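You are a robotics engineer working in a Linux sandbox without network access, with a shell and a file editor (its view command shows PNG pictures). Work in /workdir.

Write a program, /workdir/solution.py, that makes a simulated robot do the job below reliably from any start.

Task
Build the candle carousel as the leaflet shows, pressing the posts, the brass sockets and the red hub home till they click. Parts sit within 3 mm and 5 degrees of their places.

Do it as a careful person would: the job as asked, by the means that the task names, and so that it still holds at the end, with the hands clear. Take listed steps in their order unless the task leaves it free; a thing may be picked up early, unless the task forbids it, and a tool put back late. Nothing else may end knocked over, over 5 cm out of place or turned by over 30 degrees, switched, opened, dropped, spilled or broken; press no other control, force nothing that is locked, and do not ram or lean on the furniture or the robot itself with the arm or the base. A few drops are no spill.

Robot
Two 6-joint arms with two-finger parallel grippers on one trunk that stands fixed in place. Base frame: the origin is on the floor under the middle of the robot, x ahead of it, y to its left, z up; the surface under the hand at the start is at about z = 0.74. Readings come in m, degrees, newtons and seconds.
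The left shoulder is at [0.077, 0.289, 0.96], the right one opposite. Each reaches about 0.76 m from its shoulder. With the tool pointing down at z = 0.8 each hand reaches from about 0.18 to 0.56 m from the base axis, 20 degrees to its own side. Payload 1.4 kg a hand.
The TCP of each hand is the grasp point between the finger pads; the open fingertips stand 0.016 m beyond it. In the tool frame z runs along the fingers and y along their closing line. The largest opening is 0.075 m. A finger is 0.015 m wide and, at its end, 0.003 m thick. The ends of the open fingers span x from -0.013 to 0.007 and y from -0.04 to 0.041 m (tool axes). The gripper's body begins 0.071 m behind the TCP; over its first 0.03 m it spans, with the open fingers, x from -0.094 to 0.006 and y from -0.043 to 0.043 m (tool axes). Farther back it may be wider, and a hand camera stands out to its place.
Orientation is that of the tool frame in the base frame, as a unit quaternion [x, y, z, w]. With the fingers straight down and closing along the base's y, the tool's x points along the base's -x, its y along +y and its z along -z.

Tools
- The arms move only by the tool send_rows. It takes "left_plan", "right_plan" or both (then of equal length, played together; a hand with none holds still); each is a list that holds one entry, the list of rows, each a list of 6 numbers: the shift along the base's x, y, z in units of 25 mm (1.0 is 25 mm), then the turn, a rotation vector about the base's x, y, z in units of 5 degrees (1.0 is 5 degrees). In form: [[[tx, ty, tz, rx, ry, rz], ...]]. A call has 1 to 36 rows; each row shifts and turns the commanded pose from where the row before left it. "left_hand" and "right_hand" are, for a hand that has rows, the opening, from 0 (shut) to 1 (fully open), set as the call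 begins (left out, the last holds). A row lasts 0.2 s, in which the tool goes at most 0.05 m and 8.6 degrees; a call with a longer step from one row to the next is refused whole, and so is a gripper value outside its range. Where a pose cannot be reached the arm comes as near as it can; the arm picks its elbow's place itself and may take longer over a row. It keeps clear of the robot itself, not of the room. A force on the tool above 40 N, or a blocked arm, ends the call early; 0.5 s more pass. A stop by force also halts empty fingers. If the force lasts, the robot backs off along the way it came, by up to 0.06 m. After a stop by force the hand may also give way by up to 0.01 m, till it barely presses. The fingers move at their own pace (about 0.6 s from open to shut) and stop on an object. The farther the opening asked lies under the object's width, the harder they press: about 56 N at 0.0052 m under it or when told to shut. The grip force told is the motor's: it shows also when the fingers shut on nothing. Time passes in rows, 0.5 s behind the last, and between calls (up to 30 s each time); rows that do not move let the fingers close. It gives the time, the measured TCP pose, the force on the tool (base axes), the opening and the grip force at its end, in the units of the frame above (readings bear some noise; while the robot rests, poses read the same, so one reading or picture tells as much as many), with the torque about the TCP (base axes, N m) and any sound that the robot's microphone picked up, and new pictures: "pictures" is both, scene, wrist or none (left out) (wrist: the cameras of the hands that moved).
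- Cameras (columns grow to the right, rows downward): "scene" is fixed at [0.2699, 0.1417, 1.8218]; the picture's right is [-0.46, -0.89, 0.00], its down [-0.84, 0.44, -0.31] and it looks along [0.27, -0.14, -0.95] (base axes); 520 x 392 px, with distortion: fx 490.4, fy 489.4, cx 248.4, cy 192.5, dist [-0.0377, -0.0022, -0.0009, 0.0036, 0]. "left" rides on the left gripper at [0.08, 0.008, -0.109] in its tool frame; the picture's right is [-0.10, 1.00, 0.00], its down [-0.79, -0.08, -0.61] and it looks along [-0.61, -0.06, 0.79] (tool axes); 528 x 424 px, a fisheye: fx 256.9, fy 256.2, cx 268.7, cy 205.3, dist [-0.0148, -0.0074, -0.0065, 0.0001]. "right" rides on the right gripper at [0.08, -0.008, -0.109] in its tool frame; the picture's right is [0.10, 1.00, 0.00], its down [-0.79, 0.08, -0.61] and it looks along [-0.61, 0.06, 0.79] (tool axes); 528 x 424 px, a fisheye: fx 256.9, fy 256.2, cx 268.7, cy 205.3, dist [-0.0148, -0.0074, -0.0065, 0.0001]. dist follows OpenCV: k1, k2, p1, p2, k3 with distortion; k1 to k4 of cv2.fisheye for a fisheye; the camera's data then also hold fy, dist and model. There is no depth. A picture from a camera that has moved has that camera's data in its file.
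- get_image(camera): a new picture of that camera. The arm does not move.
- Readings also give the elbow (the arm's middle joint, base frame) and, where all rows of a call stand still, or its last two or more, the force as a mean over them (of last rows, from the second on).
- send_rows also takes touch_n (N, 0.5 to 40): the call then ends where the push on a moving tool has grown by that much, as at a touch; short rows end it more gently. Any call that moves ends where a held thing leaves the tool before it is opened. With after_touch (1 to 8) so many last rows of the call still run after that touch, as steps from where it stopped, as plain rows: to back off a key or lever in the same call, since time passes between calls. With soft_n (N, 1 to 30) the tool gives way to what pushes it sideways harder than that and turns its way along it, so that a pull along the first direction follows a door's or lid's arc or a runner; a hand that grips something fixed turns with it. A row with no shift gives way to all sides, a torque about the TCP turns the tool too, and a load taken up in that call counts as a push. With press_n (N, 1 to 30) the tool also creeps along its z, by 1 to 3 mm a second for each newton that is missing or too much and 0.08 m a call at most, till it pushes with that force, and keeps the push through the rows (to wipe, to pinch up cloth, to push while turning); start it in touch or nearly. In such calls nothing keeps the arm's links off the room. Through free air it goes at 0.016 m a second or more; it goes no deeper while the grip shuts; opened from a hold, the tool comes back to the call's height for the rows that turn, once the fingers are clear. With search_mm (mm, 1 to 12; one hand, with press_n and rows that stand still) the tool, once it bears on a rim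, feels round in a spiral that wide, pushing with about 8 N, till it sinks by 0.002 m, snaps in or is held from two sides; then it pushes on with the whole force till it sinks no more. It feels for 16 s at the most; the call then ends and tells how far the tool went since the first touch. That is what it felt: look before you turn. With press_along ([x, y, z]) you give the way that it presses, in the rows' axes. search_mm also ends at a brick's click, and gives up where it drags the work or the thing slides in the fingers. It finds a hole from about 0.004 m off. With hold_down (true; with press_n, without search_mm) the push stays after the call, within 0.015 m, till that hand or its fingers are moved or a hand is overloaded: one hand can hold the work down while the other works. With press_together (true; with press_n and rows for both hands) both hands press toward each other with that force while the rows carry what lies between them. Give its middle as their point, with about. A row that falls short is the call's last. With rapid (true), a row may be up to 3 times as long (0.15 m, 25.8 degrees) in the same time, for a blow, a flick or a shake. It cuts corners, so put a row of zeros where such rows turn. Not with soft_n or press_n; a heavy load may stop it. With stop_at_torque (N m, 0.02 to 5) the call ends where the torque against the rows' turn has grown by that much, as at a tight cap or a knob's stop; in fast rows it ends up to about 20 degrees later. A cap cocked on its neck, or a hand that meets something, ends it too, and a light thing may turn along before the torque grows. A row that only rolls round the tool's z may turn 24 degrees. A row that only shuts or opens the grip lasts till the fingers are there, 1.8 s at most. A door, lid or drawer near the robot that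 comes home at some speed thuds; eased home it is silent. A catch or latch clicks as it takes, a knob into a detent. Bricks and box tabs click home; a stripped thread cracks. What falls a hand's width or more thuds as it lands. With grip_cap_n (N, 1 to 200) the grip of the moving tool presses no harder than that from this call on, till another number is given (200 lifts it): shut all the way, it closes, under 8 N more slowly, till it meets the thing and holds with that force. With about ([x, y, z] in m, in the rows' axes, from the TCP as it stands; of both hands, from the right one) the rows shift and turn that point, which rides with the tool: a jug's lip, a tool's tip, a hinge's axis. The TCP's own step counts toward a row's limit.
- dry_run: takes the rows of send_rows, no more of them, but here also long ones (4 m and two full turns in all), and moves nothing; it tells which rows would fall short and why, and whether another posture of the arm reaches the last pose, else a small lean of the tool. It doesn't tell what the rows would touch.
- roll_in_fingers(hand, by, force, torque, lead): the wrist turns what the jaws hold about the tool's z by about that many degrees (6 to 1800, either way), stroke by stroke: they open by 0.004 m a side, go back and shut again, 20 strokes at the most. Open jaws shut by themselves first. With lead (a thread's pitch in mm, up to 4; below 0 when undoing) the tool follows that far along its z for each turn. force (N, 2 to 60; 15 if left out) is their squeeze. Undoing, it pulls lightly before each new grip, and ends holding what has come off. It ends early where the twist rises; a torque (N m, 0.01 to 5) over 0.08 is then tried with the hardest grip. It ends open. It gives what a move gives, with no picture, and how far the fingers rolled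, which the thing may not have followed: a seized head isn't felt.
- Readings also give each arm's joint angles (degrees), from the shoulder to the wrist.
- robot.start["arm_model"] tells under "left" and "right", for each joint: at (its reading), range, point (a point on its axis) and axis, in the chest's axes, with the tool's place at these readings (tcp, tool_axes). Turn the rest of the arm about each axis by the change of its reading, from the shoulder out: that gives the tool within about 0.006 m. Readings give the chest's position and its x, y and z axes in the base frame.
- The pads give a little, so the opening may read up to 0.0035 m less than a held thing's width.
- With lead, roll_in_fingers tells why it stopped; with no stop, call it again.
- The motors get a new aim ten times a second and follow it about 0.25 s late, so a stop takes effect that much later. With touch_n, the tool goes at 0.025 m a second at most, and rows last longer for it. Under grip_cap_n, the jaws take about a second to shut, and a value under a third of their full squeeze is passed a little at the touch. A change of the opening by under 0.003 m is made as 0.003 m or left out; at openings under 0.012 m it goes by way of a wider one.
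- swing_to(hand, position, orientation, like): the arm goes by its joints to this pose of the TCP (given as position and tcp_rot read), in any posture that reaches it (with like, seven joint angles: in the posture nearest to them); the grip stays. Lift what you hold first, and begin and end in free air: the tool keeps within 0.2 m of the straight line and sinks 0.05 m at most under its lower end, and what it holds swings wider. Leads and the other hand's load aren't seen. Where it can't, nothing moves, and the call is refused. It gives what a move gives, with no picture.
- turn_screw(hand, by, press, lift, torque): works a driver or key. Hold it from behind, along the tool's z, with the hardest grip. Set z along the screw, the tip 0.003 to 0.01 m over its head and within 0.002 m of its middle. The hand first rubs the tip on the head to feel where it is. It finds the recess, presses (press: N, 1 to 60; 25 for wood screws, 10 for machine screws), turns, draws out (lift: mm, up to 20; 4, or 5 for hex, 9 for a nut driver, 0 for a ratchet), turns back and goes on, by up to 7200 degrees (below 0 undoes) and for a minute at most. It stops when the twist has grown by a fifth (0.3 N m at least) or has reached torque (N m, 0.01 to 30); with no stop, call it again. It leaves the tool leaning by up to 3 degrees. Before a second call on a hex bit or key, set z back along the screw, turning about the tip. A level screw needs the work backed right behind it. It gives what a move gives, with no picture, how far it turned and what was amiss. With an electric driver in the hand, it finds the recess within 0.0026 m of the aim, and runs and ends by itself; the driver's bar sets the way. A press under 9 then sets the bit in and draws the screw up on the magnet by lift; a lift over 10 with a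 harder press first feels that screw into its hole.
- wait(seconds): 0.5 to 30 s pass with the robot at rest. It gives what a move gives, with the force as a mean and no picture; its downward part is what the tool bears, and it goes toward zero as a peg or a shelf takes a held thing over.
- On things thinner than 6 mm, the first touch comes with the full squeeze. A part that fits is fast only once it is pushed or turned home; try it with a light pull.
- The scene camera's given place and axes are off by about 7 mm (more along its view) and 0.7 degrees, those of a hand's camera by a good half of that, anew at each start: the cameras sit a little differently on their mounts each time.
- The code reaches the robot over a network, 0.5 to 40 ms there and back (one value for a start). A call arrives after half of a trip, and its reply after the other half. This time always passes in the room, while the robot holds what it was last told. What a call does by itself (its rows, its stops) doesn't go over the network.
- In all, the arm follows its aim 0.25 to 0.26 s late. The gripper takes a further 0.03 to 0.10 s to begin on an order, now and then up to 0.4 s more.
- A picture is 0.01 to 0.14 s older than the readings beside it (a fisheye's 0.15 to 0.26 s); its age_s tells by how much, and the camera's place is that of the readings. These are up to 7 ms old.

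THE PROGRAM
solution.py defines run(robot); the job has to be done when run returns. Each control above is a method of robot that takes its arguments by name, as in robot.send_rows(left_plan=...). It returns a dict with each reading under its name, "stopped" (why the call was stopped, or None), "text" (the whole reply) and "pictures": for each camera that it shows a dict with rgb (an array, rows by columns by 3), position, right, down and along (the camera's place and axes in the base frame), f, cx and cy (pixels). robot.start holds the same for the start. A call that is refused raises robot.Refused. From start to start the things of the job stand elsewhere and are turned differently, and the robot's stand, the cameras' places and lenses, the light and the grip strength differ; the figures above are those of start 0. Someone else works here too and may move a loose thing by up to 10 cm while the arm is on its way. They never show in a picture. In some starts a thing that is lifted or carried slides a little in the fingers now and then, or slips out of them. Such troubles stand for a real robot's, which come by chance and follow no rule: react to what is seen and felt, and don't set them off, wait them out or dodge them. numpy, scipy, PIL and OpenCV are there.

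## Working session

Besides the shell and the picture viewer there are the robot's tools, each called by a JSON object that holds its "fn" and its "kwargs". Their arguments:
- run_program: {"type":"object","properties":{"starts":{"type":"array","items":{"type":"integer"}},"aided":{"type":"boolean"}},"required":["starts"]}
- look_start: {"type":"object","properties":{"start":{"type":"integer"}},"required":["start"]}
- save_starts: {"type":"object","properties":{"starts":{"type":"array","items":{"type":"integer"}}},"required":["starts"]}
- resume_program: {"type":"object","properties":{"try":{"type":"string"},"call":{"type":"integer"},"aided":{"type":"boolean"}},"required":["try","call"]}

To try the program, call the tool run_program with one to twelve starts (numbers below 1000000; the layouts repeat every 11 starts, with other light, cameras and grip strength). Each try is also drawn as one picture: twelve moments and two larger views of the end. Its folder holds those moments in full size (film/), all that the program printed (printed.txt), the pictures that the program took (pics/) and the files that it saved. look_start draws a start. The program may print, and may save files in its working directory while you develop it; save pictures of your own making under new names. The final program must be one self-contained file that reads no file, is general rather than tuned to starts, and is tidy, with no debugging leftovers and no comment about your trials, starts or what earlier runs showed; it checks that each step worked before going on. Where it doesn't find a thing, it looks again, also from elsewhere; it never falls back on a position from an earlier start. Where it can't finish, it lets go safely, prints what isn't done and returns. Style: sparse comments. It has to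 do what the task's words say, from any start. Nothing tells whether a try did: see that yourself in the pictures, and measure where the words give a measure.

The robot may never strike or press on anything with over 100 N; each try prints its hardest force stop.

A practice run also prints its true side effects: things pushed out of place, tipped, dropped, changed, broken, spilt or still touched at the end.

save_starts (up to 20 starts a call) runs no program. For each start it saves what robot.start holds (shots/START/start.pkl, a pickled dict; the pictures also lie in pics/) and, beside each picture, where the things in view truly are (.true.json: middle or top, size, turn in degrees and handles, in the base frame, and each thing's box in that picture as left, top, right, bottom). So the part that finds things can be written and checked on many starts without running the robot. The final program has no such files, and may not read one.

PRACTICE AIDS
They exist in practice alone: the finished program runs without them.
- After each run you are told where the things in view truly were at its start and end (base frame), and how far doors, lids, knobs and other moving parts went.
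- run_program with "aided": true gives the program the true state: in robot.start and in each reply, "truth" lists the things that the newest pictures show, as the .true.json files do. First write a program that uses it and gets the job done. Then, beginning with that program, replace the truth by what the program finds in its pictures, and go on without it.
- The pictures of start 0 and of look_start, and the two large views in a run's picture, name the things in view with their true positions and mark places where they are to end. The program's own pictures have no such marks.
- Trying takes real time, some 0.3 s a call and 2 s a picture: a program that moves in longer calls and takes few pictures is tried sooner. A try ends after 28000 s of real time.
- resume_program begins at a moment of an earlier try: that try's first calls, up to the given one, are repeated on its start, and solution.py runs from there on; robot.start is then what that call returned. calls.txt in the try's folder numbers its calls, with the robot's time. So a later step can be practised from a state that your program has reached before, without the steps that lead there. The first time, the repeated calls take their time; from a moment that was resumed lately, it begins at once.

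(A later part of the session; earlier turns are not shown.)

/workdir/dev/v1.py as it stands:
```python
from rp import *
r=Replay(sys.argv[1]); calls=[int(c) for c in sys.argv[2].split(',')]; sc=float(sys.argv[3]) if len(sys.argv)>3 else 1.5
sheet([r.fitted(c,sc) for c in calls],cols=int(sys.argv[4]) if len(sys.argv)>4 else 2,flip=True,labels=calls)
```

{"fn": "run_program", "kwargs": {"starts": [82,83,85,86,87,88,89,90,91,92,93,94], "aided": true}}

```text
start 82: the program ran to its end; ended at 1644 s after 939 calls; force stops 0; side effects: none; picture: runs/036_start82/film.png
truly, at the start (base frame, m): carousel base middle [0.499, -0.036, 0.765], turned -95.0 degrees; turntable middle [0.577, 0.193, 0.825], turned -90.0 degrees; fir tree middle [0.539, -0.228, 0.785], turned 2.0 degrees; small candle middle [0.595, -0.351, 0.782], turned 2.0 degrees; fir tree middle [0.541, -0.278, 0.785], turned 2.0 degrees; small candle middle [0.597, -0.401, 0.782], turned 2.0 degrees; fir tree middle [0.542, -0.328, 0.785], turned 2.0 degrees; small candle middle [0.598, -0.451, 0.782], turned 2.0 degrees; cross bar middle [0.397, -0.307, 0.746], turned -71.0 degrees; vane middle [0.455, 0.365, 0.766], turned -28.0 degrees; vane middle [0.434, 0.326, 0.766], turned -28.0 degrees; vane middle [0.413, 0.286, 0.766], turned -28.0 degrees; vane middle [0.392, 0.246, 0.766], turned -28.0 degrees; vane middle [0.371, 0.206, 0.766], turned -28.0 degrees; vane middle [0.349, 0.167, 0.766], turned -28.0 degrees; turned post middle [0.592, -0.251, 0.828], turned 2.0 degrees
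truly, at the end (base frame, m): carousel base middle [0.473, -0.011, 0.765], turned -97.0 degrees; turntable middle [0.474, -0.011, 0.853], turned 2.0 degrees; fir tree middle [0.475, -0.048, 0.802], turned 41.0 degrees; small candle middle [0.562, -0.022, 0.804], turned 77.0 degrees; fir tree middle [0.441, 0.007, 0.802], turned 24.0 degrees; small candle middle [0.431, 0.069, 0.804], turned 49.0 degrees; fir tree middle [0.505, 0.008, 0.802], turned -54.0 degrees; small candle middle [0.414, -0.078, 0.804], turned 39.0 degrees; cross bar middle [0.474, -0.011, 0.9], turned 83.0 degrees; vane middle [0.521, -0.059, 0.947], turned -46.0 degrees; vane middle [0.539, 0.006, 0.947], turned 14.0 degrees; vane middle [0.492, 0.054, 0.947], turned 74.0 degrees; vane middle [0.426, 0.037, 0.947], turned 134.0 degrees; vane middle [0.408, -0.028, 0.947], turned -166.0 degrees; vane middle [0.456, -0.076, 0.947], turned -106.0 degrees; turned post middle [0.464, -0.088, 0.83], turned 25.0 degrees
The carousel is built.
cpu 305 calls 939

start 83: the program ran to its end; ended at 1845 s after 1054 calls; force stops 0; side effects: none; picture: runs/036_start83/film.png
truly, at the start (base frame, m): carousel base middle [0.464, -0.04, 0.765], turned -84.0 degrees; turntable middle [0.586, 0.194, 0.825], turned -92.0 degrees; fir tree middle [0.517, -0.234, 0.785], turned 8.0 degrees; small candle middle [0.585, -0.351, 0.782], turned 8.0 degrees; fir tree middle [0.523, -0.284, 0.785], turned 8.0 degrees; small candle middle [0.592, -0.401, 0.782], turned 8.0 degrees; fir tree middle [0.53, -0.333, 0.785], turned 8.0 degrees; small candle middle [0.598, -0.45, 0.782], turned 8.0 degrees; cross bar middle [0.397, -0.315, 0.746], turned -78.0 degrees; vane middle [0.388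, 0.38, 0.766], turned 6.0 degrees; vane middle [0.393, 0.336, 0.766], turned 6.0 degrees; vane middle [0.398, 0.291, 0.766], turned 6.0 degrees; vane middle [0.403, 0.246, 0.766], turned 6.0 degrees; vane middle [0.409, 0.201, 0.766], turned 6.0 degrees; vane middle [0.414, 0.157, 0.766], turned 6.0 degrees; turned post middle [0.571, -0.252, 0.828], turned 8.0 degrees
truly, at the end (base frame, m): carousel base middle [0.462, -0.018, 0.765], turned -83.0 degrees; turntable middle [0.462, -0.018, 0.853], turned 160.0 degrees; fir tree middle [0.475, 0.017, 0.802], turned -111.0 degrees; small candle middle [0.551, -0.006, 0.804], turned 104.0 degrees; fir tree middle [0.486, -0.046, 0.802], turned -134.0 degrees; small candle middle [0.402, 0.049, 0.804], turned 64.0 degrees; fir tree middle [0.426, -0.024, 0.802], turned -58.0 degrees; small candle middle [0.42, -0.097, 0.804], turned 53.0 degrees; cross bar middle [0.463, -0.018, 0.9], turned 97.0 degrees; vane middle [0.508, -0.067, 0.947], turned -47.0 degrees; vane middle [0.528, -0.002, 0.947], turned 13.0 degrees; vane middle [0.482, 0.047, 0.947], turned 73.0 degrees; vane middle [0.416, 0.031, 0.947], turned 133.0 degrees; vane middle [0.397, -0.033, 0.947], turned -167.0 degrees; vane middle [0.443, -0.082, 0.947], turned -107.0 degrees; turned post middle [0.472, -0.095, 0.83], turned 29.0 degrees
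The carousel is built.
cpu 352 calls 1054

start 85: the program ran to its end; ended at 1988 s after 1103 calls; force stops 0; side effects: none; picture: runs/036_start85/film.png
truly, at the start (base frame, m): carousel base middle [0.53, -0.028, 0.765], turned -91.0 degrees; turntable middle [0.554, 0.179, 0.825], turned -92.0 degrees; fir tree middle [0.505, -0.203, 0.785], turned 7.0 degrees; small candle middle [0.571, -0.321, 0.782], turned 7.0 degrees; fir tree middle [0.511, -0.253, 0.785], turned 7.0 degrees; small candle middle [0.577, -0.37, 0.782], turned 7.0 degrees; fir tree middle [0.517, -0.302, 0.785], turned 7.0 degrees; small candle middle [0.583, -0.42, 0.782], turned 7.0 degrees; cross bar middle [0.395, -0.323, 0.746], turned -90.0 degrees; vane middle [0.362, 0.387, 0.766], turned 10.0 degrees; vane middle [0.37, 0.342, 0.766], turned 10.0 degrees; vane middle [0.378, 0.298, 0.766], turned 10.0 degrees; vane middle [0.385, 0.254, 0.766], turned 10.0 degrees; vane middle [0.393, 0.209, 0.766], turned 10.0 degrees; vane middle [0.401, 0.165, 0.766], turned 10.0 degrees; turned post middle [0.56, -0.222, 0.828], turned 7.0 degrees
truly, at the end (base frame, m): carousel base middle [0.47, -0.021, 0.765], turned -102.0 degrees; turntable middle [0.47, -0.021, 0.853], turned -12.0 degrees; fir tree middle [0.462, -0.057, 0.802], turned 61.0 degrees; small candle middle [0.558, -0.04, 0.804], turned 77.0 degrees; fir tree middle [0.442, 0.005, 0.802], turned 21.0 degrees; small candle middle [0.434, 0.062, 0.804], turned 49.0 degrees; fir tree middle [0.505, -0.01, 0.802], turned -68.0 degrees; small candle middle [0.403, -0.082, 0.804], turned 53.0 degrees; cross bar middle [0.47, -0.021, 0.9], turned -102.0 degrees; vane middle [0.517, -0.069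, 0.947], turned -46.0 degrees; vane middle [0.535, -0.005, 0.947], turned 14.0 degrees; vane middle [0.489, 0.044, 0.947], turned 74.0 degrees; vane middle [0.423, 0.028, 0.947], turned 134.0 degrees; vane middle [0.405, -0.037, 0.947], turned -166.0 degrees; vane middle [0.451, -0.085, 0.947], turned -106.0 degrees; turned post middle [0.453, -0.097, 0.83], turned 25.0 degrees
The carousel is built.
cpu 469 calls 1103

start 86: the program ran to its end; ended at 1756 s after 1024 calls; force stops 0; side effects: none; picture: runs/036_start86/film.png
truly, at the start (base frame, m): carousel base middle [0.529, -0.039, 0.765], turned -96.0 degrees; turntable middle [0.543, 0.188, 0.825], turned -84.0 degrees; fir tree middle [0.541, -0.223, 0.785], turned 8.0 degrees; small candle middle [0.611, -0.339, 0.782], turned 8.0 degrees; fir tree middle [0.548, -0.272, 0.785], turned 8.0 degrees; small candle middle [0.618, -0.388, 0.782], turned 8.0 degrees; fir tree middle [0.556, -0.322, 0.785], turned 8.0 degrees; small candle middle [0.625, -0.438, 0.782], turned 8.0 degrees; cross bar middle [0.426, -0.305, 0.746], turned -106.0 degrees; vane middle [0.423, 0.361, 0.766], turned -28.0 degrees; vane middle [0.403, 0.321, 0.766], turned -28.0 degrees; vane middle [0.382, 0.281, 0.766], turned -28.0 degrees; vane middle [0.361, 0.241, 0.766], turned -28.0 degrees; vane middle [0.34, 0.201, 0.766], turned -28.0 degrees; vane middle [0.319, 0.161, 0.766], turned -28.0 degrees; turned post middle [0.596, -0.24, 0.828], turned 8.0 degrees
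truly, at the end (base frame, m): carousel base middle [0.467, -0.018, 0.765], turned -100.0 degrees; turntable middle [0.467, -0.018, 0.853], turned 156.0 degrees; fir tree middle [0.482, 0.016, 0.802], turned -123.0 degrees; small candle middle [0.555, -0.034, 0.804], turned 80.0 degrees; fir tree middle [0.489, -0.047, 0.802], turned -141.0 degrees; small candle middle [0.428, 0.064, 0.804], turned 41.0 degrees; fir tree middle [0.43, -0.021, 0.802], turned 41.0 degrees; small candle middle [0.403, -0.081, 0.804], turned 45.0 degrees; cross bar middle [0.467, -0.017, 0.9], turned -100.0 degrees; vane middle [0.514, -0.066, 0.947], turned -46.0 degrees; vane middle [0.532, -0.001, 0.947], turned 14.0 degrees; vane middle [0.485, 0.047, 0.947], turned 74.0 degrees; vane middle [0.42, 0.031, 0.947], turned 134.0 degrees; vane middle [0.448, -0.082, 0.947], turned -106.0 degrees; vane middle [0.402, -0.034, 0.947], turned -166.0 degrees; turned post middle [0.453, -0.094, 0.83], turned 31.0 degrees
The carousel is built.
cpu 339 calls 1024

start 87: the program ran to its end; ended at 1766 s after 1012 calls; force stops 0; side effects: none; picture: runs/036_start87/film.png
truly, at the start (base frame, m): carousel base middle [0.496, -0.037, 0.765], turned -92.0 degrees; turntable middle [0.556, 0.167, 0.825], turned -80.0 degrees; fir tree middle [0.574, -0.217, 0.785], turned -8.0 degrees; small candle middle [0.607, -0.349, 0.782], turned -8.0 degrees; fir tree middle [0.567, -0.267, 0.785], turned -8.0 degrees; small candle middle [0.6, -0.398, 0.782], turned -8.0 degrees; fir tree middle [0.56, -0.316, 0.785], turned -8.0 degrees; small candle middle [0.593, -0.447, 0.782], turned -8.0 degrees; cross bar middle [0.43, -0.317, 0.746], turned -67.0 degrees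; vane middle [0.405, 0.347, 0.766], turned -3.0 degrees; vane middle [0.402, 0.302, 0.766], turned -3.0 degrees; vane middle [0.4, 0.257, 0.766], turned -3.0 degrees; vane middle [0.398, 0.212, 0.766], turned -3.0 degrees; vane middle [0.395, 0.167, 0.766], turned -3.0 degrees; vane middle [0.393, 0.122, 0.766], turned -3.0 degrees; turned post middle [0.622, -0.25, 0.828], turned -8.0 degrees
truly, at the end (base frame, m): carousel base middle [0.471, -0.051, 0.765], turned -91.0 degrees; turntable middle [0.471, -0.051, 0.853], turned 9.0 degrees; fir tree middle [0.476, -0.087, 0.802], turned 71.0 degrees; small candle middle [0.561, -0.052, 0.804], turned 74.0 degrees; fir tree middle [0.436, -0.037, 0.802], turned 3.0 degrees; small candle middle [0.42, 0.024, 0.804], turned 45.0 degrees; fir tree middle [0.5, -0.028, 0.802], turned -66.0 degrees; small candle middle [0.417, -0.123, 0.804], turned 34.0 degrees; cross bar middle [0.471, -0.051, 0.9], turned 89.0 degrees; vane middle [0.516, -0.101, 0.947], turned -48.0 degrees; vane middle [0.536, -0.037, 0.947], turned 12.0 degrees; vane middle [0.492, 0.013, 0.947], turned 72.0 degrees; vane middle [0.426, -0.001, 0.947], turned 132.0 degrees; vane middle [0.405, -0.064, 0.947], turned -168.0 degrees; vane middle [0.45, -0.115, 0.947], turned -108.0 degrees; turned post middle [0.469, -0.129, 0.83], turned 10.0 degrees
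The carousel is built.
cpu 310 calls 1012

start 88: the program ran to its end; ended at 1718 s after 978 calls; force stops 0; side effects: none; picture: runs/036_start88/film.png
truly, at the start (base frame, m): carousel base middle [0.484, -0.053, 0.765], turned -90.0 degrees; turntable middle [0.603, 0.161, 0.825], turned -97.0 degrees; fir tree middle [0.532, -0.232, 0.785], turned 1.0 degrees; small candle middle [0.586, -0.356, 0.782], turned 1.0 degrees; fir tree middle [0.533, -0.282, 0.785], turned 1.0 degrees; small candle middle [0.587, -0.406, 0.782], turned 1.0 degrees; fir tree middle [0.533, -0.332, 0.785], turned 1.0 degrees; small candle middle [0.587, -0.456, 0.782], turned 1.0 degrees; cross bar middle [0.385, -0.33, 0.746], turned -100.0 degrees; vane middle [0.473, 0.332, 0.766], turned -12.0 degrees; vane middle [0.463, 0.288, 0.766], turned -12.0 degrees; vane middle [0.453, 0.244, 0.766], turned -12.0 degrees; vane middle [0.444, 0.2, 0.766], turned -12.0 degrees; vane middle [0.434, 0.156, 0.766], turned -12.0 degrees; vane middle [0.424, 0.112, 0.766], turned -12.0 degrees; turned post middle [0.584, -0.256, 0.828], turned 1.0 degrees
truly, at the end (base frame, m): carousel base middle [0.461, -0.068, 0.765], turned -89.0 degrees; turntable middle [0.461, -0.068, 0.853], turned 9.0 degrees; fir tree middle [0.467, -0.105, 0.802], turned 76.0 degrees; small candle middle [0.551, -0.066, 0.803], turned 93.0 degrees; fir tree middle [0.426, -0.055, 0.802], turned -1.0 degrees; small candle middle [0.408, 0.004, 0.804], turned 44.0 degrees; fir tree middle [0.49, -0.045, 0.802], turned -44.0 degrees; small candle middle [0.411, -0.143, 0.804], turned 42.0 degrees; cross bar middle [0.461, -0.069, 0.9], turned -89.0 degrees; vane middle [0.503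, -0.121, 0.947], turned -51.0 degrees; vane middle [0.527, -0.058, 0.947], turned 9.0 degrees; vane middle [0.485, -0.005, 0.947], turned 69.0 degrees; vane middle [0.419, -0.016, 0.947], turned 129.0 degrees; vane middle [0.395, -0.079, 0.947], turned -171.0 degrees; vane middle [0.437, -0.131, 0.947], turned -111.0 degrees; turned post middle [0.463, -0.146, 0.83], turned 17.0 degrees
The carousel is built.
cpu 342 calls 978

start 89: the program ran to its end; ended at 3524 s after 1623 calls; force stops 0; side effects: none; picture: runs/036_start89/film.png
truly, at the start (base frame, m): carousel base middle [0.502, -0.034, 0.765], turned -93.0 degrees; turntable middle [0.562, 0.169, 0.825], turned -93.0 degrees; fir tree middle [0.571, -0.233, 0.785], turned -7.0 degrees; small candle middle [0.608, -0.363, 0.782], turned -7.0 degrees; fir tree middle [0.566, -0.282, 0.785], turned -7.0 degrees; small candle middle [0.603, -0.413, 0.782], turned -7.0 degrees; fir tree middle [0.56, -0.332, 0.785], turned -7.0 degrees; small candle middle [0.597, -0.462, 0.782], turned -7.0 degrees; cross bar middle [0.384, -0.299, 0.746], turned -80.0 degrees; vane middle [0.37, 0.376, 0.766], turned 16.0 degrees; vane middle [0.383, 0.332, 0.766], turned 16.0 degrees; vane middle [0.395, 0.289, 0.766], turned 16.0 degrees; vane middle [0.408, 0.246, 0.766], turned 16.0 degrees; vane middle [0.42, 0.203, 0.766], turned 16.0 degrees; vane middle [0.433, 0.16, 0.766], turned 16.0 degrees; turned post middle [0.62, -0.264, 0.828], turned -7.0 degrees
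truly, at the end (base frame, m): carousel base middle [0.439, -0.017, 0.765], turned -108.0 degrees; turntable middle [0.417, 0.172, 0.794], turned -98.0 degrees; fir tree middle [0.22, 0.062, 0.751], turned -33.0 degrees; small candle middle [0.524, -0.046, 0.804], turned 57.0 degrees; fir tree middle [0.405, -0.056, 0.775], turned 103.0 degrees; small candle middle [0.414, 0.069, 0.805], turned 43.0 degrees; fir tree middle [0.26, 0.025, 0.751], turned 113.0 degrees; small candle middle [0.366, -0.071, 0.804], turned 23.0 degrees; cross bar middle [0.473, 0.161, 0.776], turned -90.0 degrees; vane middle [0.372, 0.379, 0.766], turned 17.0 degrees; vane middle [0.386, 0.336, 0.766], turned 17.0 degrees; vane middle [0.399, 0.293, 0.766], turned 17.0 degrees; vane middle [0.537, 0.228, 0.756], turned -58.0 degrees; vane middle [0.517, 0.221, 0.751], turned 97.0 degrees; vane middle [0.532, 0.206, 0.803], turned 66.0 degrees; turned post middle [0.414, -0.091, 0.83], turned 7.0 degrees
  return _methods._mean(a, axis=axis, dtype=dtype,
  ret = ret.dtype.type(ret / rcount)
Gave up: the base is not where it was
Not fitted: vane, vane, vane, vane
cpu 1536 calls 1623

start 90: the program ran to its end; ended at 2015 s after 1180 calls; force stops 0; side effects: none; picture: runs/036_start90/film.png
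truly, at the start (base frame, m): carousel base middle [0.538, -0.04, 0.765], turned -89.0 degrees; turntable middle [0.623, 0.176, 0.825], turned -100.0 degrees; fir tree middle [0.526, -0.251, 0.785], turned 7.0 degrees; small candle middle [0.592, -0.369, 0.782], turned 7.0 degrees; fir tree middle [0.532, -0.301, 0.785], turned 7.0 degrees; small candle middle [0.598, -0.419, 0.782], turned 7.0 degrees; fir tree middle [0.538, -0.35, 0.785], turned 7.0 degrees; small candle middle [0.604, -0.468, 0.782], turned 7.0 degrees; cross bar middle [0.367, -0.28, 0.746], turned -116.0 degrees; vane middle [0.446, 0.362, 0.766], turned -6.0 degrees; vane middle [0.441, 0.318, 0.766], turned -6.0 degrees; vane middle [0.436, 0.273, 0.766], turned -6.0 degrees; vane middle [0.431, 0.228, 0.766], turned -6.0 degrees; vane middle [0.426, 0.183, 0.766], turned -6.0 degrees; vane middle [0.422, 0.139, 0.766], turned -6.0 degrees; turned post middle [0.58, -0.27, 0.828], turned 7.0 degrees
truly, at the end (base frame, m): carousel base middle [0.46, -0.043, 0.765], turned -95.0 degrees; turntable middle [0.461, -0.043, 0.853], turned 144.0 degrees; fir tree middle [0.483, -0.014, 0.802], turned -123.0 degrees; small candle middle [0.55, -0.052, 0.804], turned 92.0 degrees; fir tree middle [0.475, -0.077, 0.802], turned -162.0 degrees; small candle middle [0.416, 0.035, 0.804], turned 62.0 degrees; fir tree middle [0.424, -0.039, 0.802], turned -40.0 degrees; small candle middle [0.402, -0.112, 0.804], turned 53.0 degrees; cross bar middle [0.461, -0.044, 0.9], turned -95.0 degrees; vane middle [0.505, -0.094, 0.947], turned -49.0 degrees; vane middle [0.527, -0.03, 0.947], turned 11.0 degrees; vane middle [0.482, 0.02, 0.947], turned 71.0 degrees; vane middle [0.416, 0.007, 0.947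], turned 131.0 degrees; vane middle [0.395, -0.056, 0.947], turned -169.0 degrees; vane middle [0.439, -0.107, 0.947], turned -109.0 degrees; turned post middle [0.453, -0.121, 0.83], turned 28.0 degrees
The carousel is built.
cpu 377 calls 1180

start 91: the program ran to its end; ended at 1801 s after 999 calls; force stops 1, the hardest at 40 N; side effects: none; picture: runs/036_start91/film.png
truly, at the start (base frame, m): carousel base middle [0.492, -0.046, 0.765], turned -89.0 degrees; turntable middle [0.554, 0.153, 0.825], turned -82.0 degrees; fir tree middle [0.549, -0.215, 0.785], turned -10.0 degrees; small candle middle [0.579, -0.347, 0.782], turned -10.0 degrees; fir tree middle [0.541, -0.264, 0.785], turned -10.0 degrees; small candle middle [0.571, -0.396, 0.782], turned -10.0 degrees; fir tree middle [0.532, -0.313, 0.785], turned -10.0 degrees; small candle middle [0.563, -0.445, 0.782], turned -10.0 degrees; cross bar middle [0.396, -0.309, 0.746], turned -99.0 degrees; vane middle [0.421, 0.394, 0.766], turned -6.0 degrees; vane middle [0.416, 0.349, 0.766], turned -6.0 degrees; vane middle [0.411, 0.304, 0.766], turned -6.0 degrees; vane middle [0.406, 0.26, 0.766], turned -6.0 degrees; vane middle [0.401, 0.215, 0.766], turned -6.0 degrees; vane middle [0.396, 0.17, 0.766], turned -6.0 degrees; turned post middle [0.596, -0.248, 0.828], turned -10.0 degrees
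truly, at the end (base frame, m): carousel base middle [0.464, -0.034, 0.765], turned -92.0 degrees; turntable middle [0.464, -0.034, 0.853], turned 31.0 degrees; fir tree middle [0.483, -0.066, 0.802], turned 89.0 degrees; small candle middle [0.554, -0.037, 0.804], turned 73.0 degrees; fir tree middle [0.427, -0.035, 0.802], turned -2.0 degrees; small candle middle [0.415, 0.042, 0.804], turned 35.0 degrees; fir tree middle [0.482, -0.001, 0.802], turned -48.0 degrees; small candle middle [0.41, -0.106, 0.804], turned 35.0 degrees; cross bar middle [0.464, -0.034, 0.9], turned -92.0 degrees; vane middle [0.513, -0.08, 0.947], turned -43.0 degrees; vane middle [0.528, -0.014, 0.947], turned 17.0 degrees; vane middle [0.479, 0.032, 0.947], turned 77.0 degrees; vane middle [0.415, 0.012, 0.947], turned 137.0 degrees; vane middle [0.4, -0.054, 0.947], turned -163.0 degrees; vane middle [0.449, -0.099, 0.947], turned -103.0 degrees; turned post middle [0.462, -0.112, 0.83], turned 10.0 degrees
The carousel is built.
cpu 356 calls 999

start 92: the program ran to its end; ended at 1767 s after 1064 calls; force stops 0; side effects: none; picture: runs/036_start92/film.png
truly, at the start (base frame, m): carousel base middle [0.471, -0.027, 0.765], turned -90.0 degrees; turntable middle [0.576, 0.164, 0.825], turned -87.0 degrees; fir tree middle [0.565, -0.228, 0.785], turned 0.0 degrees; small candle middle [0.618, -0.352, 0.782], turned 0.0 degrees; fir tree middle [0.565, -0.278, 0.785], turned 0.0 degrees; small candle middle [0.618, -0.402, 0.782], turned 0.0 degrees; fir tree middle [0.566, -0.328, 0.785], turned 0.0 degrees; small candle middle [0.618, -0.452, 0.782], turned 0.0 degrees; cross bar middle [0.402, -0.26, 0.746], turned -110.0 degrees; vane middle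 [0.397, 0.414, 0.766], turned 5.0 degrees; vane middle [0.401, 0.369, 0.766], turned 5.0 degrees; vane middle [0.405, 0.324, 0.766], turned 5.0 degrees; vane middle [0.408, 0.279, 0.766], turned 5.0 degrees; vane middle [0.412, 0.235, 0.766], turned 5.0 degrees; vane middle [0.416, 0.19, 0.766], turned 5.0 degrees; turned post middle [0.617, -0.252, 0.828], turned 0.0 degrees
truly, at the end (base frame, m): carousel base middle [0.468, -0.017, 0.765], turned -89.0 degrees; turntable middle [0.468, -0.017, 0.853], turned 13.0 degrees; fir tree middle [0.477, -0.053, 0.802], turned 85.0 degrees; small candle middle [0.558, -0.015, 0.804], turned 86.0 degrees; fir tree middle [0.433, -0.006, 0.802], turned 20.0 degrees; small candle middle [0.415, 0.056, 0.804], turned 46.0 degrees; fir tree middle [0.495, 0.008, 0.802], turned -41.0 degrees; small candle middle [0.418, -0.092, 0.804], turned 37.0 degrees; cross bar middle [0.468, -0.017, 0.9], turned -89.0 degrees; vane middle [0.517, -0.063, 0.947], turned -43.0 degrees; vane middle [0.533, 0.002, 0.947], turned 17.0 degrees; vane middle [0.484, 0.048, 0.947], turned 77.0 degrees; vane middle [0.419, 0.029, 0.947], turned 137.0 degrees; vane middle [0.404, -0.036, 0.947], turned -163.0 degrees; vane middle [0.453, -0.083, 0.947], turned -103.0 degrees; turned post middle [0.469, -0.095, 0.83], turned 21.0 degrees
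The carousel is built.
cpu 313 calls 1064

start 93: the program ran to its end; ended at 1899 s after 1098 calls; force stops 0; side effects: none; picture: runs/036_start93/film.png
truly, at the start (base frame, m): carousel base middle [0.499, -0.036, 0.765], turned -95.0 degrees; turntable middle [0.577, 0.193, 0.825], turned -90.0 degrees; fir tree middle [0.539, -0.228, 0.785], turned 2.0 degrees; small candle middle [0.595, -0.351, 0.782], turned 2.0 degrees; fir tree middle [0.541, -0.278, 0.785], turned 2.0 degrees; small candle middle [0.597, -0.401, 0.782], turned 2.0 degrees; fir tree middle [0.542, -0.328, 0.785], turned 2.0 degrees; small candle middle [0.598, -0.451, 0.782], turned 2.0 degrees; cross bar middle [0.397, -0.307, 0.746], turned -71.0 degrees; vane middle [0.455, 0.365, 0.766], turned -28.0 degrees; vane middle [0.434, 0.326, 0.766], turned -28.0 degrees; vane middle [0.413, 0.286, 0.766], turned -28.0 degrees; vane middle [0.392, 0.246, 0.766], turned -28.0 degrees; vane middle [0.371, 0.206, 0.766], turned -28.0 degrees; vane middle [0.349, 0.167, 0.766], turned -28.0 degrees; turned post middle [0.592, -0.251, 0.828], turned 2.0 degrees
truly, at the end (base frame, m): carousel base middle [0.467, -0.003, 0.765], turned -99.0 degrees; turntable middle [0.467, -0.003, 0.853], turned 1.0 degrees; fir tree middle [0.467, -0.04, 0.802], turned 34.0 degrees; small candle middle [0.555, -0.017, 0.804], turned 78.0 degrees; fir tree middle [0.434, 0.015, 0.802], turned 31.0 degrees; small candle middle [0.428, 0.078, 0.804], turned 40.0 degrees; fir tree middle [0.499, 0.016, 0.802], turned -65.0 degrees; small candle middle [0.404, -0.067, 0.804], turned 41.0 degrees; cross bar middle [0.467, -0.003, 0.9], turned 81.0 degrees; vane middle [0.513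, -0.052, 0.947], turned -46.0 degrees; vane middle [0.532, 0.013, 0.947], turned 14.0 degrees; vane middle [0.485, 0.062, 0.947], turned 74.0 degrees; vane middle [0.42, 0.045, 0.947], turned 134.0 degrees; vane middle [0.401, -0.019, 0.947], turned -166.0 degrees; vane middle [0.448, -0.068, 0.947], turned -106.0 degrees; turned post middle [0.454, -0.08, 0.83], turned 26.0 degrees
The carousel is built.
cpu 373 calls 1098

start 94: the program ran to its end; ended at 1837 s after 1040 calls; force stops 0; side effects: none; picture: runs/036_start94/film.png
truly, at the start (base frame, m): carousel base middle [0.464, -0.04, 0.765], turned -84.0 degrees; turntable middle [0.586, 0.194, 0.825], turned -92.0 degrees; fir tree middle [0.517, -0.234, 0.785], turned 8.0 degrees; small candle middle [0.585, -0.351, 0.782], turned 8.0 degrees; fir tree middle [0.523, -0.284, 0.785], turned 8.0 degrees; small candle middle [0.592, -0.401, 0.782], turned 8.0 degrees; fir tree middle [0.53, -0.333, 0.785], turned 8.0 degrees; small candle middle [0.598, -0.45, 0.782], turned 8.0 degrees; cross bar middle [0.397, -0.315, 0.746], turned -78.0 degrees; vane middle [0.388, 0.38, 0.766], turned 6.0 degrees; vane middle [0.393, 0.336, 0.766], turned 6.0 degrees; vane middle [0.398, 0.291, 0.766], turned 6.0 degrees; vane middle [0.403, 0.246, 0.766], turned 6.0 degrees; vane middle [0.409, 0.201, 0.766], turned 6.0 degrees; vane middle [0.414, 0.157, 0.766], turned 6.0 degrees; turned post middle [0.571, -0.252, 0.828], turned 8.0 degrees
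truly, at the end (base frame, m): carousel base middle [0.45, -0.008, 0.765], turned -86.0 degrees; turntable middle [0.45, -0.008, 0.853], turned 36.0 degrees; fir tree middle [0.472, -0.038, 0.802], turned 102.0 degrees; small candle middle [0.539, -0.002, 0.804], turned 95.0 degrees; fir tree middle [0.413, -0.012, 0.802], turned 78.0 degrees; small candle middle [0.393, 0.062, 0.804], turned 66.0 degrees; fir tree middle [0.465, 0.026, 0.802], turned -16.0 degrees; small candle middle [0.404, -0.084, 0.804], turned 46.0 degrees; cross bar middle [0.45, -0.008, 0.9], turned 94.0 degrees; vane middle [0.496, -0.056, 0.947], turned -46.0 degrees; vane middle [0.515, 0.008, 0.947], turned 14.0 degrees; vane middle [0.469, 0.057, 0.947], turned 74.0 degrees; vane middle [0.403, 0.041, 0.947], turned 134.0 degrees; vane middle [0.385, -0.024, 0.947], turned -166.0 degrees; vane middle [0.431, -0.072, 0.947], turned -106.0 degrees; turned post middle [0.455, -0.085, 0.83], turned 31.0 degrees
The carousel is built.
cpu 371 calls 1040
```

```bash
cd /workdir/dev; export OMP_NUM_THREADS=1; for d in ../runs/036_*; do echo == $d; grep "TROUBLE\|discovered\|turn over\|REPLY [a-z]" $d/notes.txt | cut -c1-150 | head -14; done; awk '/STEP 15/{p=1} p' ../runs/036_start89/notes.txt | grep -v "guess" | cut -c1-190 | head -110
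```

```text
== ../runs/036_start82
== ../runs/036_start83
== ../runs/036_start85
17 TROUBLE the base has moved drag grasp look
444 REPLY stopped in row 5 (right hand): the held thing left the tool; the commanded pose is now the measured one {'stopped in row 5 (right hand)': 't
444 TROUBLE stopped in row 5 (right hand): the held thing left the tool; the commanded pose is now the measured one follow _sd send
454 discovered True 2.49 table [526.9 -374.4 773.0] [0.33 0.82 -0.48]
461 discovered True 6.93 table [523.7 -373.0 775.1] [-0.02 0.98 -0.20]
484 TROUBLE the socket was not gripped fetch take grasp
493 discovered True 6.4 table [526.2 -388.4 769.3] [-0.01 0.67 0.74]
499 discovered True 7.3 table [527.4 -390.9 768.6] [-0.00 0.72 0.70]
== ../runs/036_start86
747 TROUBLE the left arm fell short: the arm would meet the robot's body nudge _sd send
== ../runs/036_start87
== ../runs/036_start88
== ../runs/036_start89
927 discovered True 4.14 table [484.1 199.8 752.2] [0.01 -0.33 -0.95]
933 discovered True 11.3 table [484.5 200.3 753.1] [0.02 -0.33 -0.94]
933 turn over left 3.23 6 4 55.6
962 TROUBLE the vane does not get into its place persist _fp fit_part
972 discovered True 4.73 table [498.2 247.9 753.3] [-0.25 -0.19 -0.95]
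979 discovered True 11.9 table [499.2 249.5 751.5] [-0.24 -0.22 -0.95]
979 turn over left 5.39 6 4 56.1
1006 discovered True 5.03 table [518.9 253.7 747.6] [-0.72 -0.22 -0.65]
1013 discovered True 12.1 table [517.4 255.9 749.3] [-0.77 -0.19 -0.60]
1013 turn over left 5.13 6 4 45.9
1044 discovered True 1.82 table [360.3 -1.0 736.0] [0.42 -0.81 0.41]
1051 discovered False 0 table [360.3 -1.0 736.0] [0.42 -0.81 0.41]
1053 discovered True 3 table [421.7 426.8 736.1] [0.11 0.98 0.14]
1059 discovered False 0 table [421.7 426.8 736.1] [0.11 0.98 0.14]
== ../runs/036_start90
395 REPLY stopped in row 18 (right hand): the arm was blocked; the commanded pose is now the measured one {'stops so far': 1, 'stopped in row 18 (righ
397 REPLY stopped in row 15 (right hand): the arm was blocked; the commanded pose is now the measured one {'stops so far': 2, 'stopped in row 15 (righ
422 REPLY stopped in row 17 (right hand): the arm was blocked; the commanded pose is now the measured one {'stops so far': 3, 'stopped in row 17 (righ
424 REPLY stopped in row 15 (right hand): the arm was blocked; the commanded pose is now the measured one {'stops so far': 4, 'stopped in row 15 (righ
452 REPLY stopped in row 14 (right hand): the arm was blocked; the commanded pose is now the measured one {'stops so far': 5, 'stopped in row 14 (righ
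== ../runs/036_start91
353 REPLY stopped in row 3 (right hand): the force on the tool passed its limit at 40 N (the readings are from after the stop); the commanded pose is 
353 TROUBLE stopped in row 3 (right hand): the force on the tool passed its limit at 40 N (the readings are from after the stop); the commanded pose i
== ../runs/036_start92
== ../runs/036_start93
60 TROUBLE the base has moved insert look look
747 TROUBLE the left arm fell short: the arm would meet the robot's body nudge _sd send
== ../runs/036_start94
17 TROUBLE the base is not where it was drag grasp look
750 STEP 15 vane cpu 245 wall 1769
750 present [-47.1 -107.1 -167.1 132.9 72.9]
750 spin 72.9 95.1 22.2 3.23
750 route 2 0 1
751 withdraw [-4.3 6.0 18.6]
754 route 2 0 1
756   fit left hub:0.88/263 bar:0.91/37 post:0.83/26 cand:0.92/7 cand:0.93/4 vane:0.72/93 s2.0
758   fit left base:0.92/5 hub:0.81/282 bar:0.89/43 post:0.83/38 cand:0.91/10 cand:0.84/11 vane:0.73/88 s1.9
763   fit left base:0.92/9 turn:0.78/2 hub:0.82/280 bar:0.86/131 post:0.72/17 post:0.90/20 cand:0.21/1 sock:0.59/6 vane:0.72/67 s3.0
763 spun [0.2 0.2 -0.1 -0.0 0.0 4.4]
763 present [-124.6 175.4 115.4 55.4 -4.6]
763 plan vane 8 11.4 9.08
763 withdraw [-7.3 1.3 18.6]
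766 route 3 0 9
769   fit left rack:0.89/85 vane:0.80/62 vane:0.84/65 vane:0.87/63 vane:0.80/57 vane:0.65/54 s1.7
771   fit left rack:0.89/76 vane:0.78/50 vane:0.86/68 vane:0.85/67 vane:0.75/55 vane:0.43/54 s1.9
773   fit left rack:0.88/80 vane:0.81/47 vane:0.83/55 vane:0.74/62 vane:0.56/45 vane:0.35/43 s1.7
773   fit left rack:0.88/80 vane:0.81/47 vane:0.84/55 vane:0.73/62 vane:0.56/45 s1.6
774 grip miss [-0.72 0.12 0.27 -0.05 0.24 0.02]
776 width 0.009
779   fit left rack:0.89/77 vane:0.86/64 vane:0.76/62 vane:0.62/43 vane:0.33/43 s1.2
779   fit left rack:0.89/78 vane:0.86/63 vane:0.76/62 vane:0.62/42 s1.1
779 drawn 3 0.595 [-1.1 -0.1 -12.8 0.2 -0.0 -0.1]
781   fit left vane:0.84/45 s0.9
781 in hand [0.94 -0.17 -0.29 -0.16 -0.69 0.26] 0.844
781 present [-124.5 175.5 115.5 55.5 -4.5]
781 aim [8.9] -0.637
781 outlook right 2.63 58
781 route 2 0 1
782 withdraw [-0.0 0.0 20.0]
783 route 3 0 9
786   fit left base:0.91/12 turn:0.85/5 hub:0.83/265 bar:0.88/73 post:0.83/34 cand:0.92/10 tree:0.86/10 vane:0.87/101 s4.5
786   fit left vane:0.84/45 s1.4
788   fit left base:0.92/10 turn:0.76/2 hub:0.83/282 bar:0.90/58 post:0.83/36 cand:0.91/10 cand:0.91/12 tree:0.83/6 vane:0.85/119 s3.2
788   fit left vane:0.85/57 s0.7
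790   fit left base:0.92/11 turn:0.84/15 hub:0.80/281 bar:0.89/69 post:0.84/42 cand:0.86/9 cand:0.91/16 tree:0.85/9 vane:0.83/122 s2.3
790   fit left vane:0.83/82 s0.5
791   fit right base:0.92/33 turn:0.74/33 hub:0.80/119 bar:0.70/63 post:0.82/16 post:0.83/13 cand:0.92/21 cand:0.91/21 tree:0.12/4 tree:0.90/8 tree:0.89/23 sock:0.53/19 sock:0.51/25 vane:0.6
791   fit right vane:0.72/80 s1.9
791 hover [2.3 0.9 -7.7 -0.3 -0.3 0.2] 2.54
795   fit left base:0.92/11 turn:0.84/10 hub:0.82/294 bar:0.88/63 post:0.82/41 cand:0.90/9 cand:0.92/15 tree:0.85/9 vane:0.83/124 s2.8
795   fit left vane:0.83/84 s1.5
795 hover [-0.4 0.0 -9.4 -0.3 0.5 -0.1] 0.422
795 aligned [-0.30 -0.16 0.70 -0.90 -0.34 -0.11] -8.7
796 dip [-0.3 -0.1 5.9 -1.2 -0.8 -0.1]
797 down [-0.37 0.82 -0.58 0.14 0.35 0.15]
797 seated [-0.37 0.82 -0.58 0.14 0.35 0.15] [-0.04 0.23 -0.48 0.05 -0.91 -0.24]
801   fit left base:0.92/9 turn:0.92/1 hub:0.81/257 bar:0.89/56 post:0.82/36 cand:0.92/9 cand:0.92/10 tree:0.91/4 vane:0.86/123 vane:0.75/81 s3.1
802   fit right base:0.91/33 turn:0.74/31 hub:0.76/104 bar:0.66/64 post:0.77/16 post:0.80/13 cand:0.92/21 cand:0.92/21 tree:0.14/4 tree:0.82/11 tree:0.89/22 sock:0.50/17 sock:0.50/26 vane:0.
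802 placed vane [0.3 -0.2 2.1 -1.4 2.9 -0.3] 0.753 [481.6 -35.6 946.4]
802 STEP 16 vane cpu 263 wall 1892
802 present [-124.5 175.5 115.5 55.5]
802 spin 55.5 77.9 22.4 3.44
802 route 2 0 1
803 withdraw [-5.6 4.8 18.6]
806 route 2 0 1
808   fit left base:0.92/3 hub:0.82/236 bar:0.90/45 post:0.80/32 cand:0.86/16 vane:0.87/117 vane:0.73/82 s2.1
810   fit left base:0.92/10 turn:0.85/2 hub:0.83/246 bar:0.90/66 post:0.86/43 cand:0.91/10 cand:0.92/9 tree:0.89/5 vane:0.83/122 vane:0.74/72 s2.0
815   fit left base:0.92/14 turn:0.83/7 hub:0.80/249 bar:0.85/129 post:0.84/21 post:0.89/26 tree:0.73/4 sock:0.82/5 vane:0.78/128 vane:0.75/77 s2.9
815 spun [0.2 0.2 -0.2 -0.1 0.2 3.5]
815 present [176.5 116.5 56.5 -3.5]
815 plan vane 8 12 9.13
815 withdraw [-0.0 0.0 20.0]
818 route 3 0 8
821   fit left rack:0.89/101 vane:0.83/59 vane:0.85/65 vane:0.85/63 vane:0.68/61 s2.0
823   fit left rack:0.89/95 vane:0.78/53 vane:0.84/68 vane:0.77/67 vane:0.59/63 s1.4
825   fit left rack:0.87/88 vane:0.83/46 vane:0.84/53 vane:0.60/61 vane:0.37/56 s2.0
825 grip miss [0.81 -0.53 -0.39 -0.05 0.00 -0.01]
827 width 0.009
830   fit left rack:0.87/89 vane:0.85/63 vane:0.69/63 vane:0.45/57 s0.8
830 drawn 3 0.211 [-0.9 0.3 -12.7 0.2 -0.1 -0.1]
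832   fit left vane:0.84/48 s0.7
832 in hand [0.80 -0.14 -0.41 -0.02 -0.46 0.25] 0.836
832 present [176.6 116.6 56.6 -3.4]
832 aim [8.5] -0.637
832 outlook right 2.55 60
832 route 2 0 1
833 withdraw [-0.0 0.0 20.0]
834 route 4 0 34
838   fit left base:0.92/7 hub:0.82/228 bar:0.87/59 post:0.83/29 vane:0.90/101 vane:0.85/98 s3.3
838   fit left vane:0.82/47 s1.4
840   fit left base:0.92/10 turn:0.80/2 hub:0.85/231 bar:0.90/59 post:0.83/37 cand:0.88/13 cand:0.91/12 vane:0.88/135 vane:0.84/110 s3.5
840   fit left vane:0.83/57 s0.6
842   fit left base:0.92/11 turn:0.84/19 hub:0.85/216 bar:0.91/70 post:0.82/43 cand:0.83/11 cand:0.92/19 tree:0.16/1 tree:0.90/6 vane:0.85/143 vane:0.82/111 s3.4
842   fit left vane:0.87/83 s0.5
843   fit right base:0.90/14 turn:0.81/14 hub:0.72/106 bar:0.74/68 post:0.89/32 post:0.91/5 cand:0.88/9 cand:0.91/19 tree:0.92/6 sock:0.17/2 vane:0.70/36 vane:0.71/23 s1.1
843   fit right vane:0.76/77 s2.2
843 hover [3.2 -0.7 -7.5 -0.8 -0.6 0.2] 3.48
849   fit left base:0.92/11 turn:0.82/11 hub:0.86/234 bar:0.90/64 post:0.83/41 cand:0.88/13 cand:0.91/16 tree:0.92/4 vane:0.84/143 vane:0.83/115 s2.7
849   fit left vane:0.83/85 s1.3
849 hover [-0.9 -0.2 -8.9 -0.4 0.4 0.2] 0.894
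851 aligned [0.02 0.27 0.70 -0.86 -0.54 0.42] -8.32
852 dip [0.2 0.2 3.6 -1.0 -0.8 0.4]
853 down [0.93 1.05 -1.03 0.21 0.03 -0.14]
854 seated [0.1 2.1 -0.0 0.4 0.2 -0.1] [-0.37 0.24 -0.39 0.28 -0.30 -0.18]
858   fit left base:0.92/9 turn:0.74/0 hub:0.84/204 bar:0.89/58 post:0.82/36 cand:0.89/10 cand:0.92/11 vane:0.84/136 vane:0.85/112 vane:0.74/80 s3.5
859   fit right base:0.91/14 turn:0.76/14 hub:0.61/94 bar:0.71/68 post:0.89/31 post:0.89/5 cand:0.90/8 cand:0.92/19 tree:0.86/7 vane:0.69/34 vane:0.63/25 vane:0.70/75 s2.1
859 placed vane [-0.2 0.1 3.3 -2.2 3.1 -0.3] 0.737 [481.0 -35.3 947.1]
859 present [176.6 116.6 56.6 -3.4]
859 plan vane 9 10.2 10
859 withdraw [-5.5 5.0 18.6]
862 route 2 0 1
864   fit left base:0.82/16 turn:0.86/3 hub:0.83/183 bar:0.90/58 post:0.85/32 cand:0.87/13 cand:0.92/10 sock:0.47/4 vane:0.90/129 vane:0.86/103 vane:0.73/79 s2.6
866   fit left base:0.93/10 turn:0.82/12 hub:0.84/211 bar:0.91/65 post:0.84/40 cand:0.88/17 cand:0.92/15 tree:0.92/5 vane:0.85/147 vane:0.83/115 vane:0.72/78 s2.0
868   fit left base:0.92/13 turn:0.81/30 hub:0.82/218 bar:0.78/92 post:0.90/9 post:0.81/49 cand:0.91/11 cand:0.91/22 tree:0.77/6 tree:0.89/14 vane:0.83/162 vane:0.81/115 vane:0.64/76 s3.6
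875 grip miss [-0.7 0.4 -1.5 0.9 0.4 0.0]
877 width 0.0087
879   fit left vane:0.29/68 s1.6
879   fit left vane:0.56/42 s3.3
879 shifted vane 0.29 0.56
```

```bash
cd /workdir/dev; export OMP_NUM_THREADS=1; awk '$1>=879 && $1<=935' ../runs/036_start89/notes.txt | grep -v "guess" | cut -c1-170 | head -90; python3 v1.py 036_start89 858,859,868,879 1 2
```

```text
879   fit left vane:0.29/68 s1.6
879   fit left vane:0.56/42 s3.3
879 shifted vane 0.29 0.56
879   fit left vane:0.30/68 s2.1
879   fit left vane:0.55/43 s2.5
879   fit left vane:0.51/51 s3.0
879   fit left vane:0.55/44 s4.5
879   fit left vane:0.56/62 s2.8
879   fit left vane:0.24/63 s1.8
879   fit left vane:0.42/64 s3.3
879   fit left vane:0.58/29 s2.6
879 in hand [1.0 0.3 17.1 -0.2 12.6 -0.1] 0.56
879 present [176.6 116.6 56.6 -3.4]
879 aim [-2.8] -0.824
879 outlook right 3.2 60
879 withdraw [-6.2 -6.5 17.9]
880 route 2 0 1
882   fit left base:0.52/11 turn:0.56/1 hub:0.12/228 bar:0.76/75 post:0.84/48 cand:0.89/1 cand:0.71/6 vane:0.07/125 vane:0.14/94 s3.0
882   fit left base:0.86/10 turn:0.29/2 hub:0.08/223 bar:0.83/74 post:0.80/48 cand:0.92/1 cand:0.44/7 vane:0.15/131 vane:0.20/95 s2.6
882   fit left base:0.85/11 turn:0.79/1 hub:0.14/212 bar:0.83/72 post:0.82/48 cand:0.92/1 cand:0.54/8 vane:0.14/136 vane:0.17/98 s3.3
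882   fit left base:0.87/11 turn:0.70/1 bar:0.84/73 post:0.83/47 cand:0.76/2 cand:0.61/8 s4.0
882 find base [0.47 -0.02 0.74] 0.823 [0.87 0.838 0.831]
882   fit left vane:0.47/41 s1.1
882   fit left vane:0.40/45 s1.0
882   fit left vane:0.43/44 s2.2
882   fit left vane:0.38/42 s2.0
882   fit left vane:0.33/73 s2.1
882   fit left vane:0.42/45 s1.8
882   fit left vane:0.44/59 s2.4
882   fit left vane:0.43/45 s2.1
882   fit left vane:0.40/62 s3.0
882   fit left vane:0.43/42 s2.8
882   fit left vane:0.21/57 s2.2
882   fit left vane:0.41/35 s2.6
884   fit left base:0.88/9 turn:0.84/15 hub:0.60/125 bar:0.76/121 post:0.80/11 post:0.86/54 cand:0.82/10 vane:0.83/131 vane:0.79/78 s4.9
884   fit left vane:0.54/83 s2.1
884   fit left vane:0.51/96 s2.4
884   fit left vane:0.49/77 s1.3
884   fit left vane:0.69/43 s1.4
884   fit left vane:0.60/54 s1.5
884   fit left vane:0.45/77 s2.9
884   fit left vane:0.43/99 s2.0
884   fit left vane:0.54/71 s1.2
884   fit left vane:0.41/86 s3.0
884   fit left vane:0.58/48 s1.7
884   fit left vane:0.46/24 s2.8
884   fit left vane:0.60/38 s1.9
885   fit right base:0.85/11 turn:0.87/13 hub:0.56/110 bar:0.73/66 post:0.89/31 post:0.91/5 cand:0.89/9 cand:0.91/18 tree:0.92/4 vane:0.64/35 vane:0.37/15 s3.1
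885   fit right vane:0.43/73 s3.2
885   fit right vane:0.74/74 s3.3
885   fit right vane:0.80/71 s1.9
885 shifted vane 0.426 0.798
885 hover [0.1 0.0 12.2 4.0 4.7 -0.0] 2.1
888   fit left base:0.91/8 turn:0.10/0 hub:0.80/233 bar:0.81/62 post:0.79/46 cand:0.91/6 cand:0.91/5 vane:0.82/146 vane:0.77/105 s7.4
888   fit left vane:0.84/87 s1.3
888 hover [-0.5 0.9 -6.0 0.2 0.7 0.3] 0.853
889 aligned [-0.05 -0.22 0.70 -0.32 0.08 0.22] -5.06
890 dip [-0.4 -0.1 2.0 -0.4 0.0 0.2]
891 wiggle [1.4 0.0 13.3 -0.8 -1.0 0.5]
892 down [-0.7 1.8 -1.1 0.5 0.3 0.1]
893 seated [-1.5 2.3 -0.4 0.5 0.3 0.1] [4.3 0.2 -9.4 0.4 -10.4 -0.9]
897   fit left base:0.88/1 hub:0.76/212 bar:0.73/54 post:0.76/36 cand:0.88/9 vane:0.82/137 vane:0.81/105 vane:0.68/79 s3.5
898   fit right base:0.84/12 turn:0.80/13 hub:0.61/94 bar:0.72/68 post:0.91/31 post:0.92/5 cand:0.89/9 cand:0.91/17 tree:0.92/4 vane:0.68/35 vane:0.60/25 vane:0.70/76 s1.
898 placed vane [-0.3 0.1 3.0 -1.5 3.1 -0.4] 0.702 [480.0 -35.8 946.1]
898 present [177.1 117.1 57.1 -2.9]
898 plan vane 9 10.5 10.2
898 withdraw [-5.6 4.9 18.6]
901 route 2 0 1
903   fit left base:0.69/16 turn:0.76/0 hub:0.83/186 bar:0.89/56 post:0.83/32 cand:0.86/12 cand:0.90/9 sock:0.15/4 vane:0.90/123 vane:0.83/103 vane:0.74/81 s2.6
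905   fit left base:0.92/11 turn:0.84/17 hub:0.85/220 bar:0.89/67 post:0.83/41 cand:0.81/14 cand:0.91/17 tree:0.92/3 vane:0.83/145 vane:0.83/114 vane:0.68/74 s2.1
908   fit left base:0.92/12 turn:0.84/28 hub:0.83/227 bar:0.83/87 post:0.91/7 post:0.82/48 cand:0.91/12 cand:0.91/23 tree:0.75/5 tree:0.91/13 sock:0.38/1 vane:0.82/157 va
910 grip miss [0.66 0.33 -0.23 -0.61 -0.07 -0.03]
912 width 0.009
914   fit left vane:0.29/55 s1.1
914   fit left vane:0.56/44 s3.6
914 shifted vane 0.289 0.558
914   fit left vane:0.30/54 s1.9
914   fit left vane:0.23/61 s3.0
914   fit left vane:0.55/45 s2.6
914   fit left vane:0.57/45 s2.8
914   fit left vane:0.36/28 s3.9
914   fit left vane:0.59/64 s3.3
914   fit left vane:0.48/30 s3.4
914   fit left vane:0.59/61 s4.0
914   fit left vane:0.73/25 s2.8
914 shifted vane 0.558 0.732
914 in hand [8.1 -0.9 0.6 0.0 -13.3 0.8] 0.732
914 present [177.1 117.1 57.1 -2.9]
914 aim [-1000.0] 0.37
914 aim [0.60] 0.37
```

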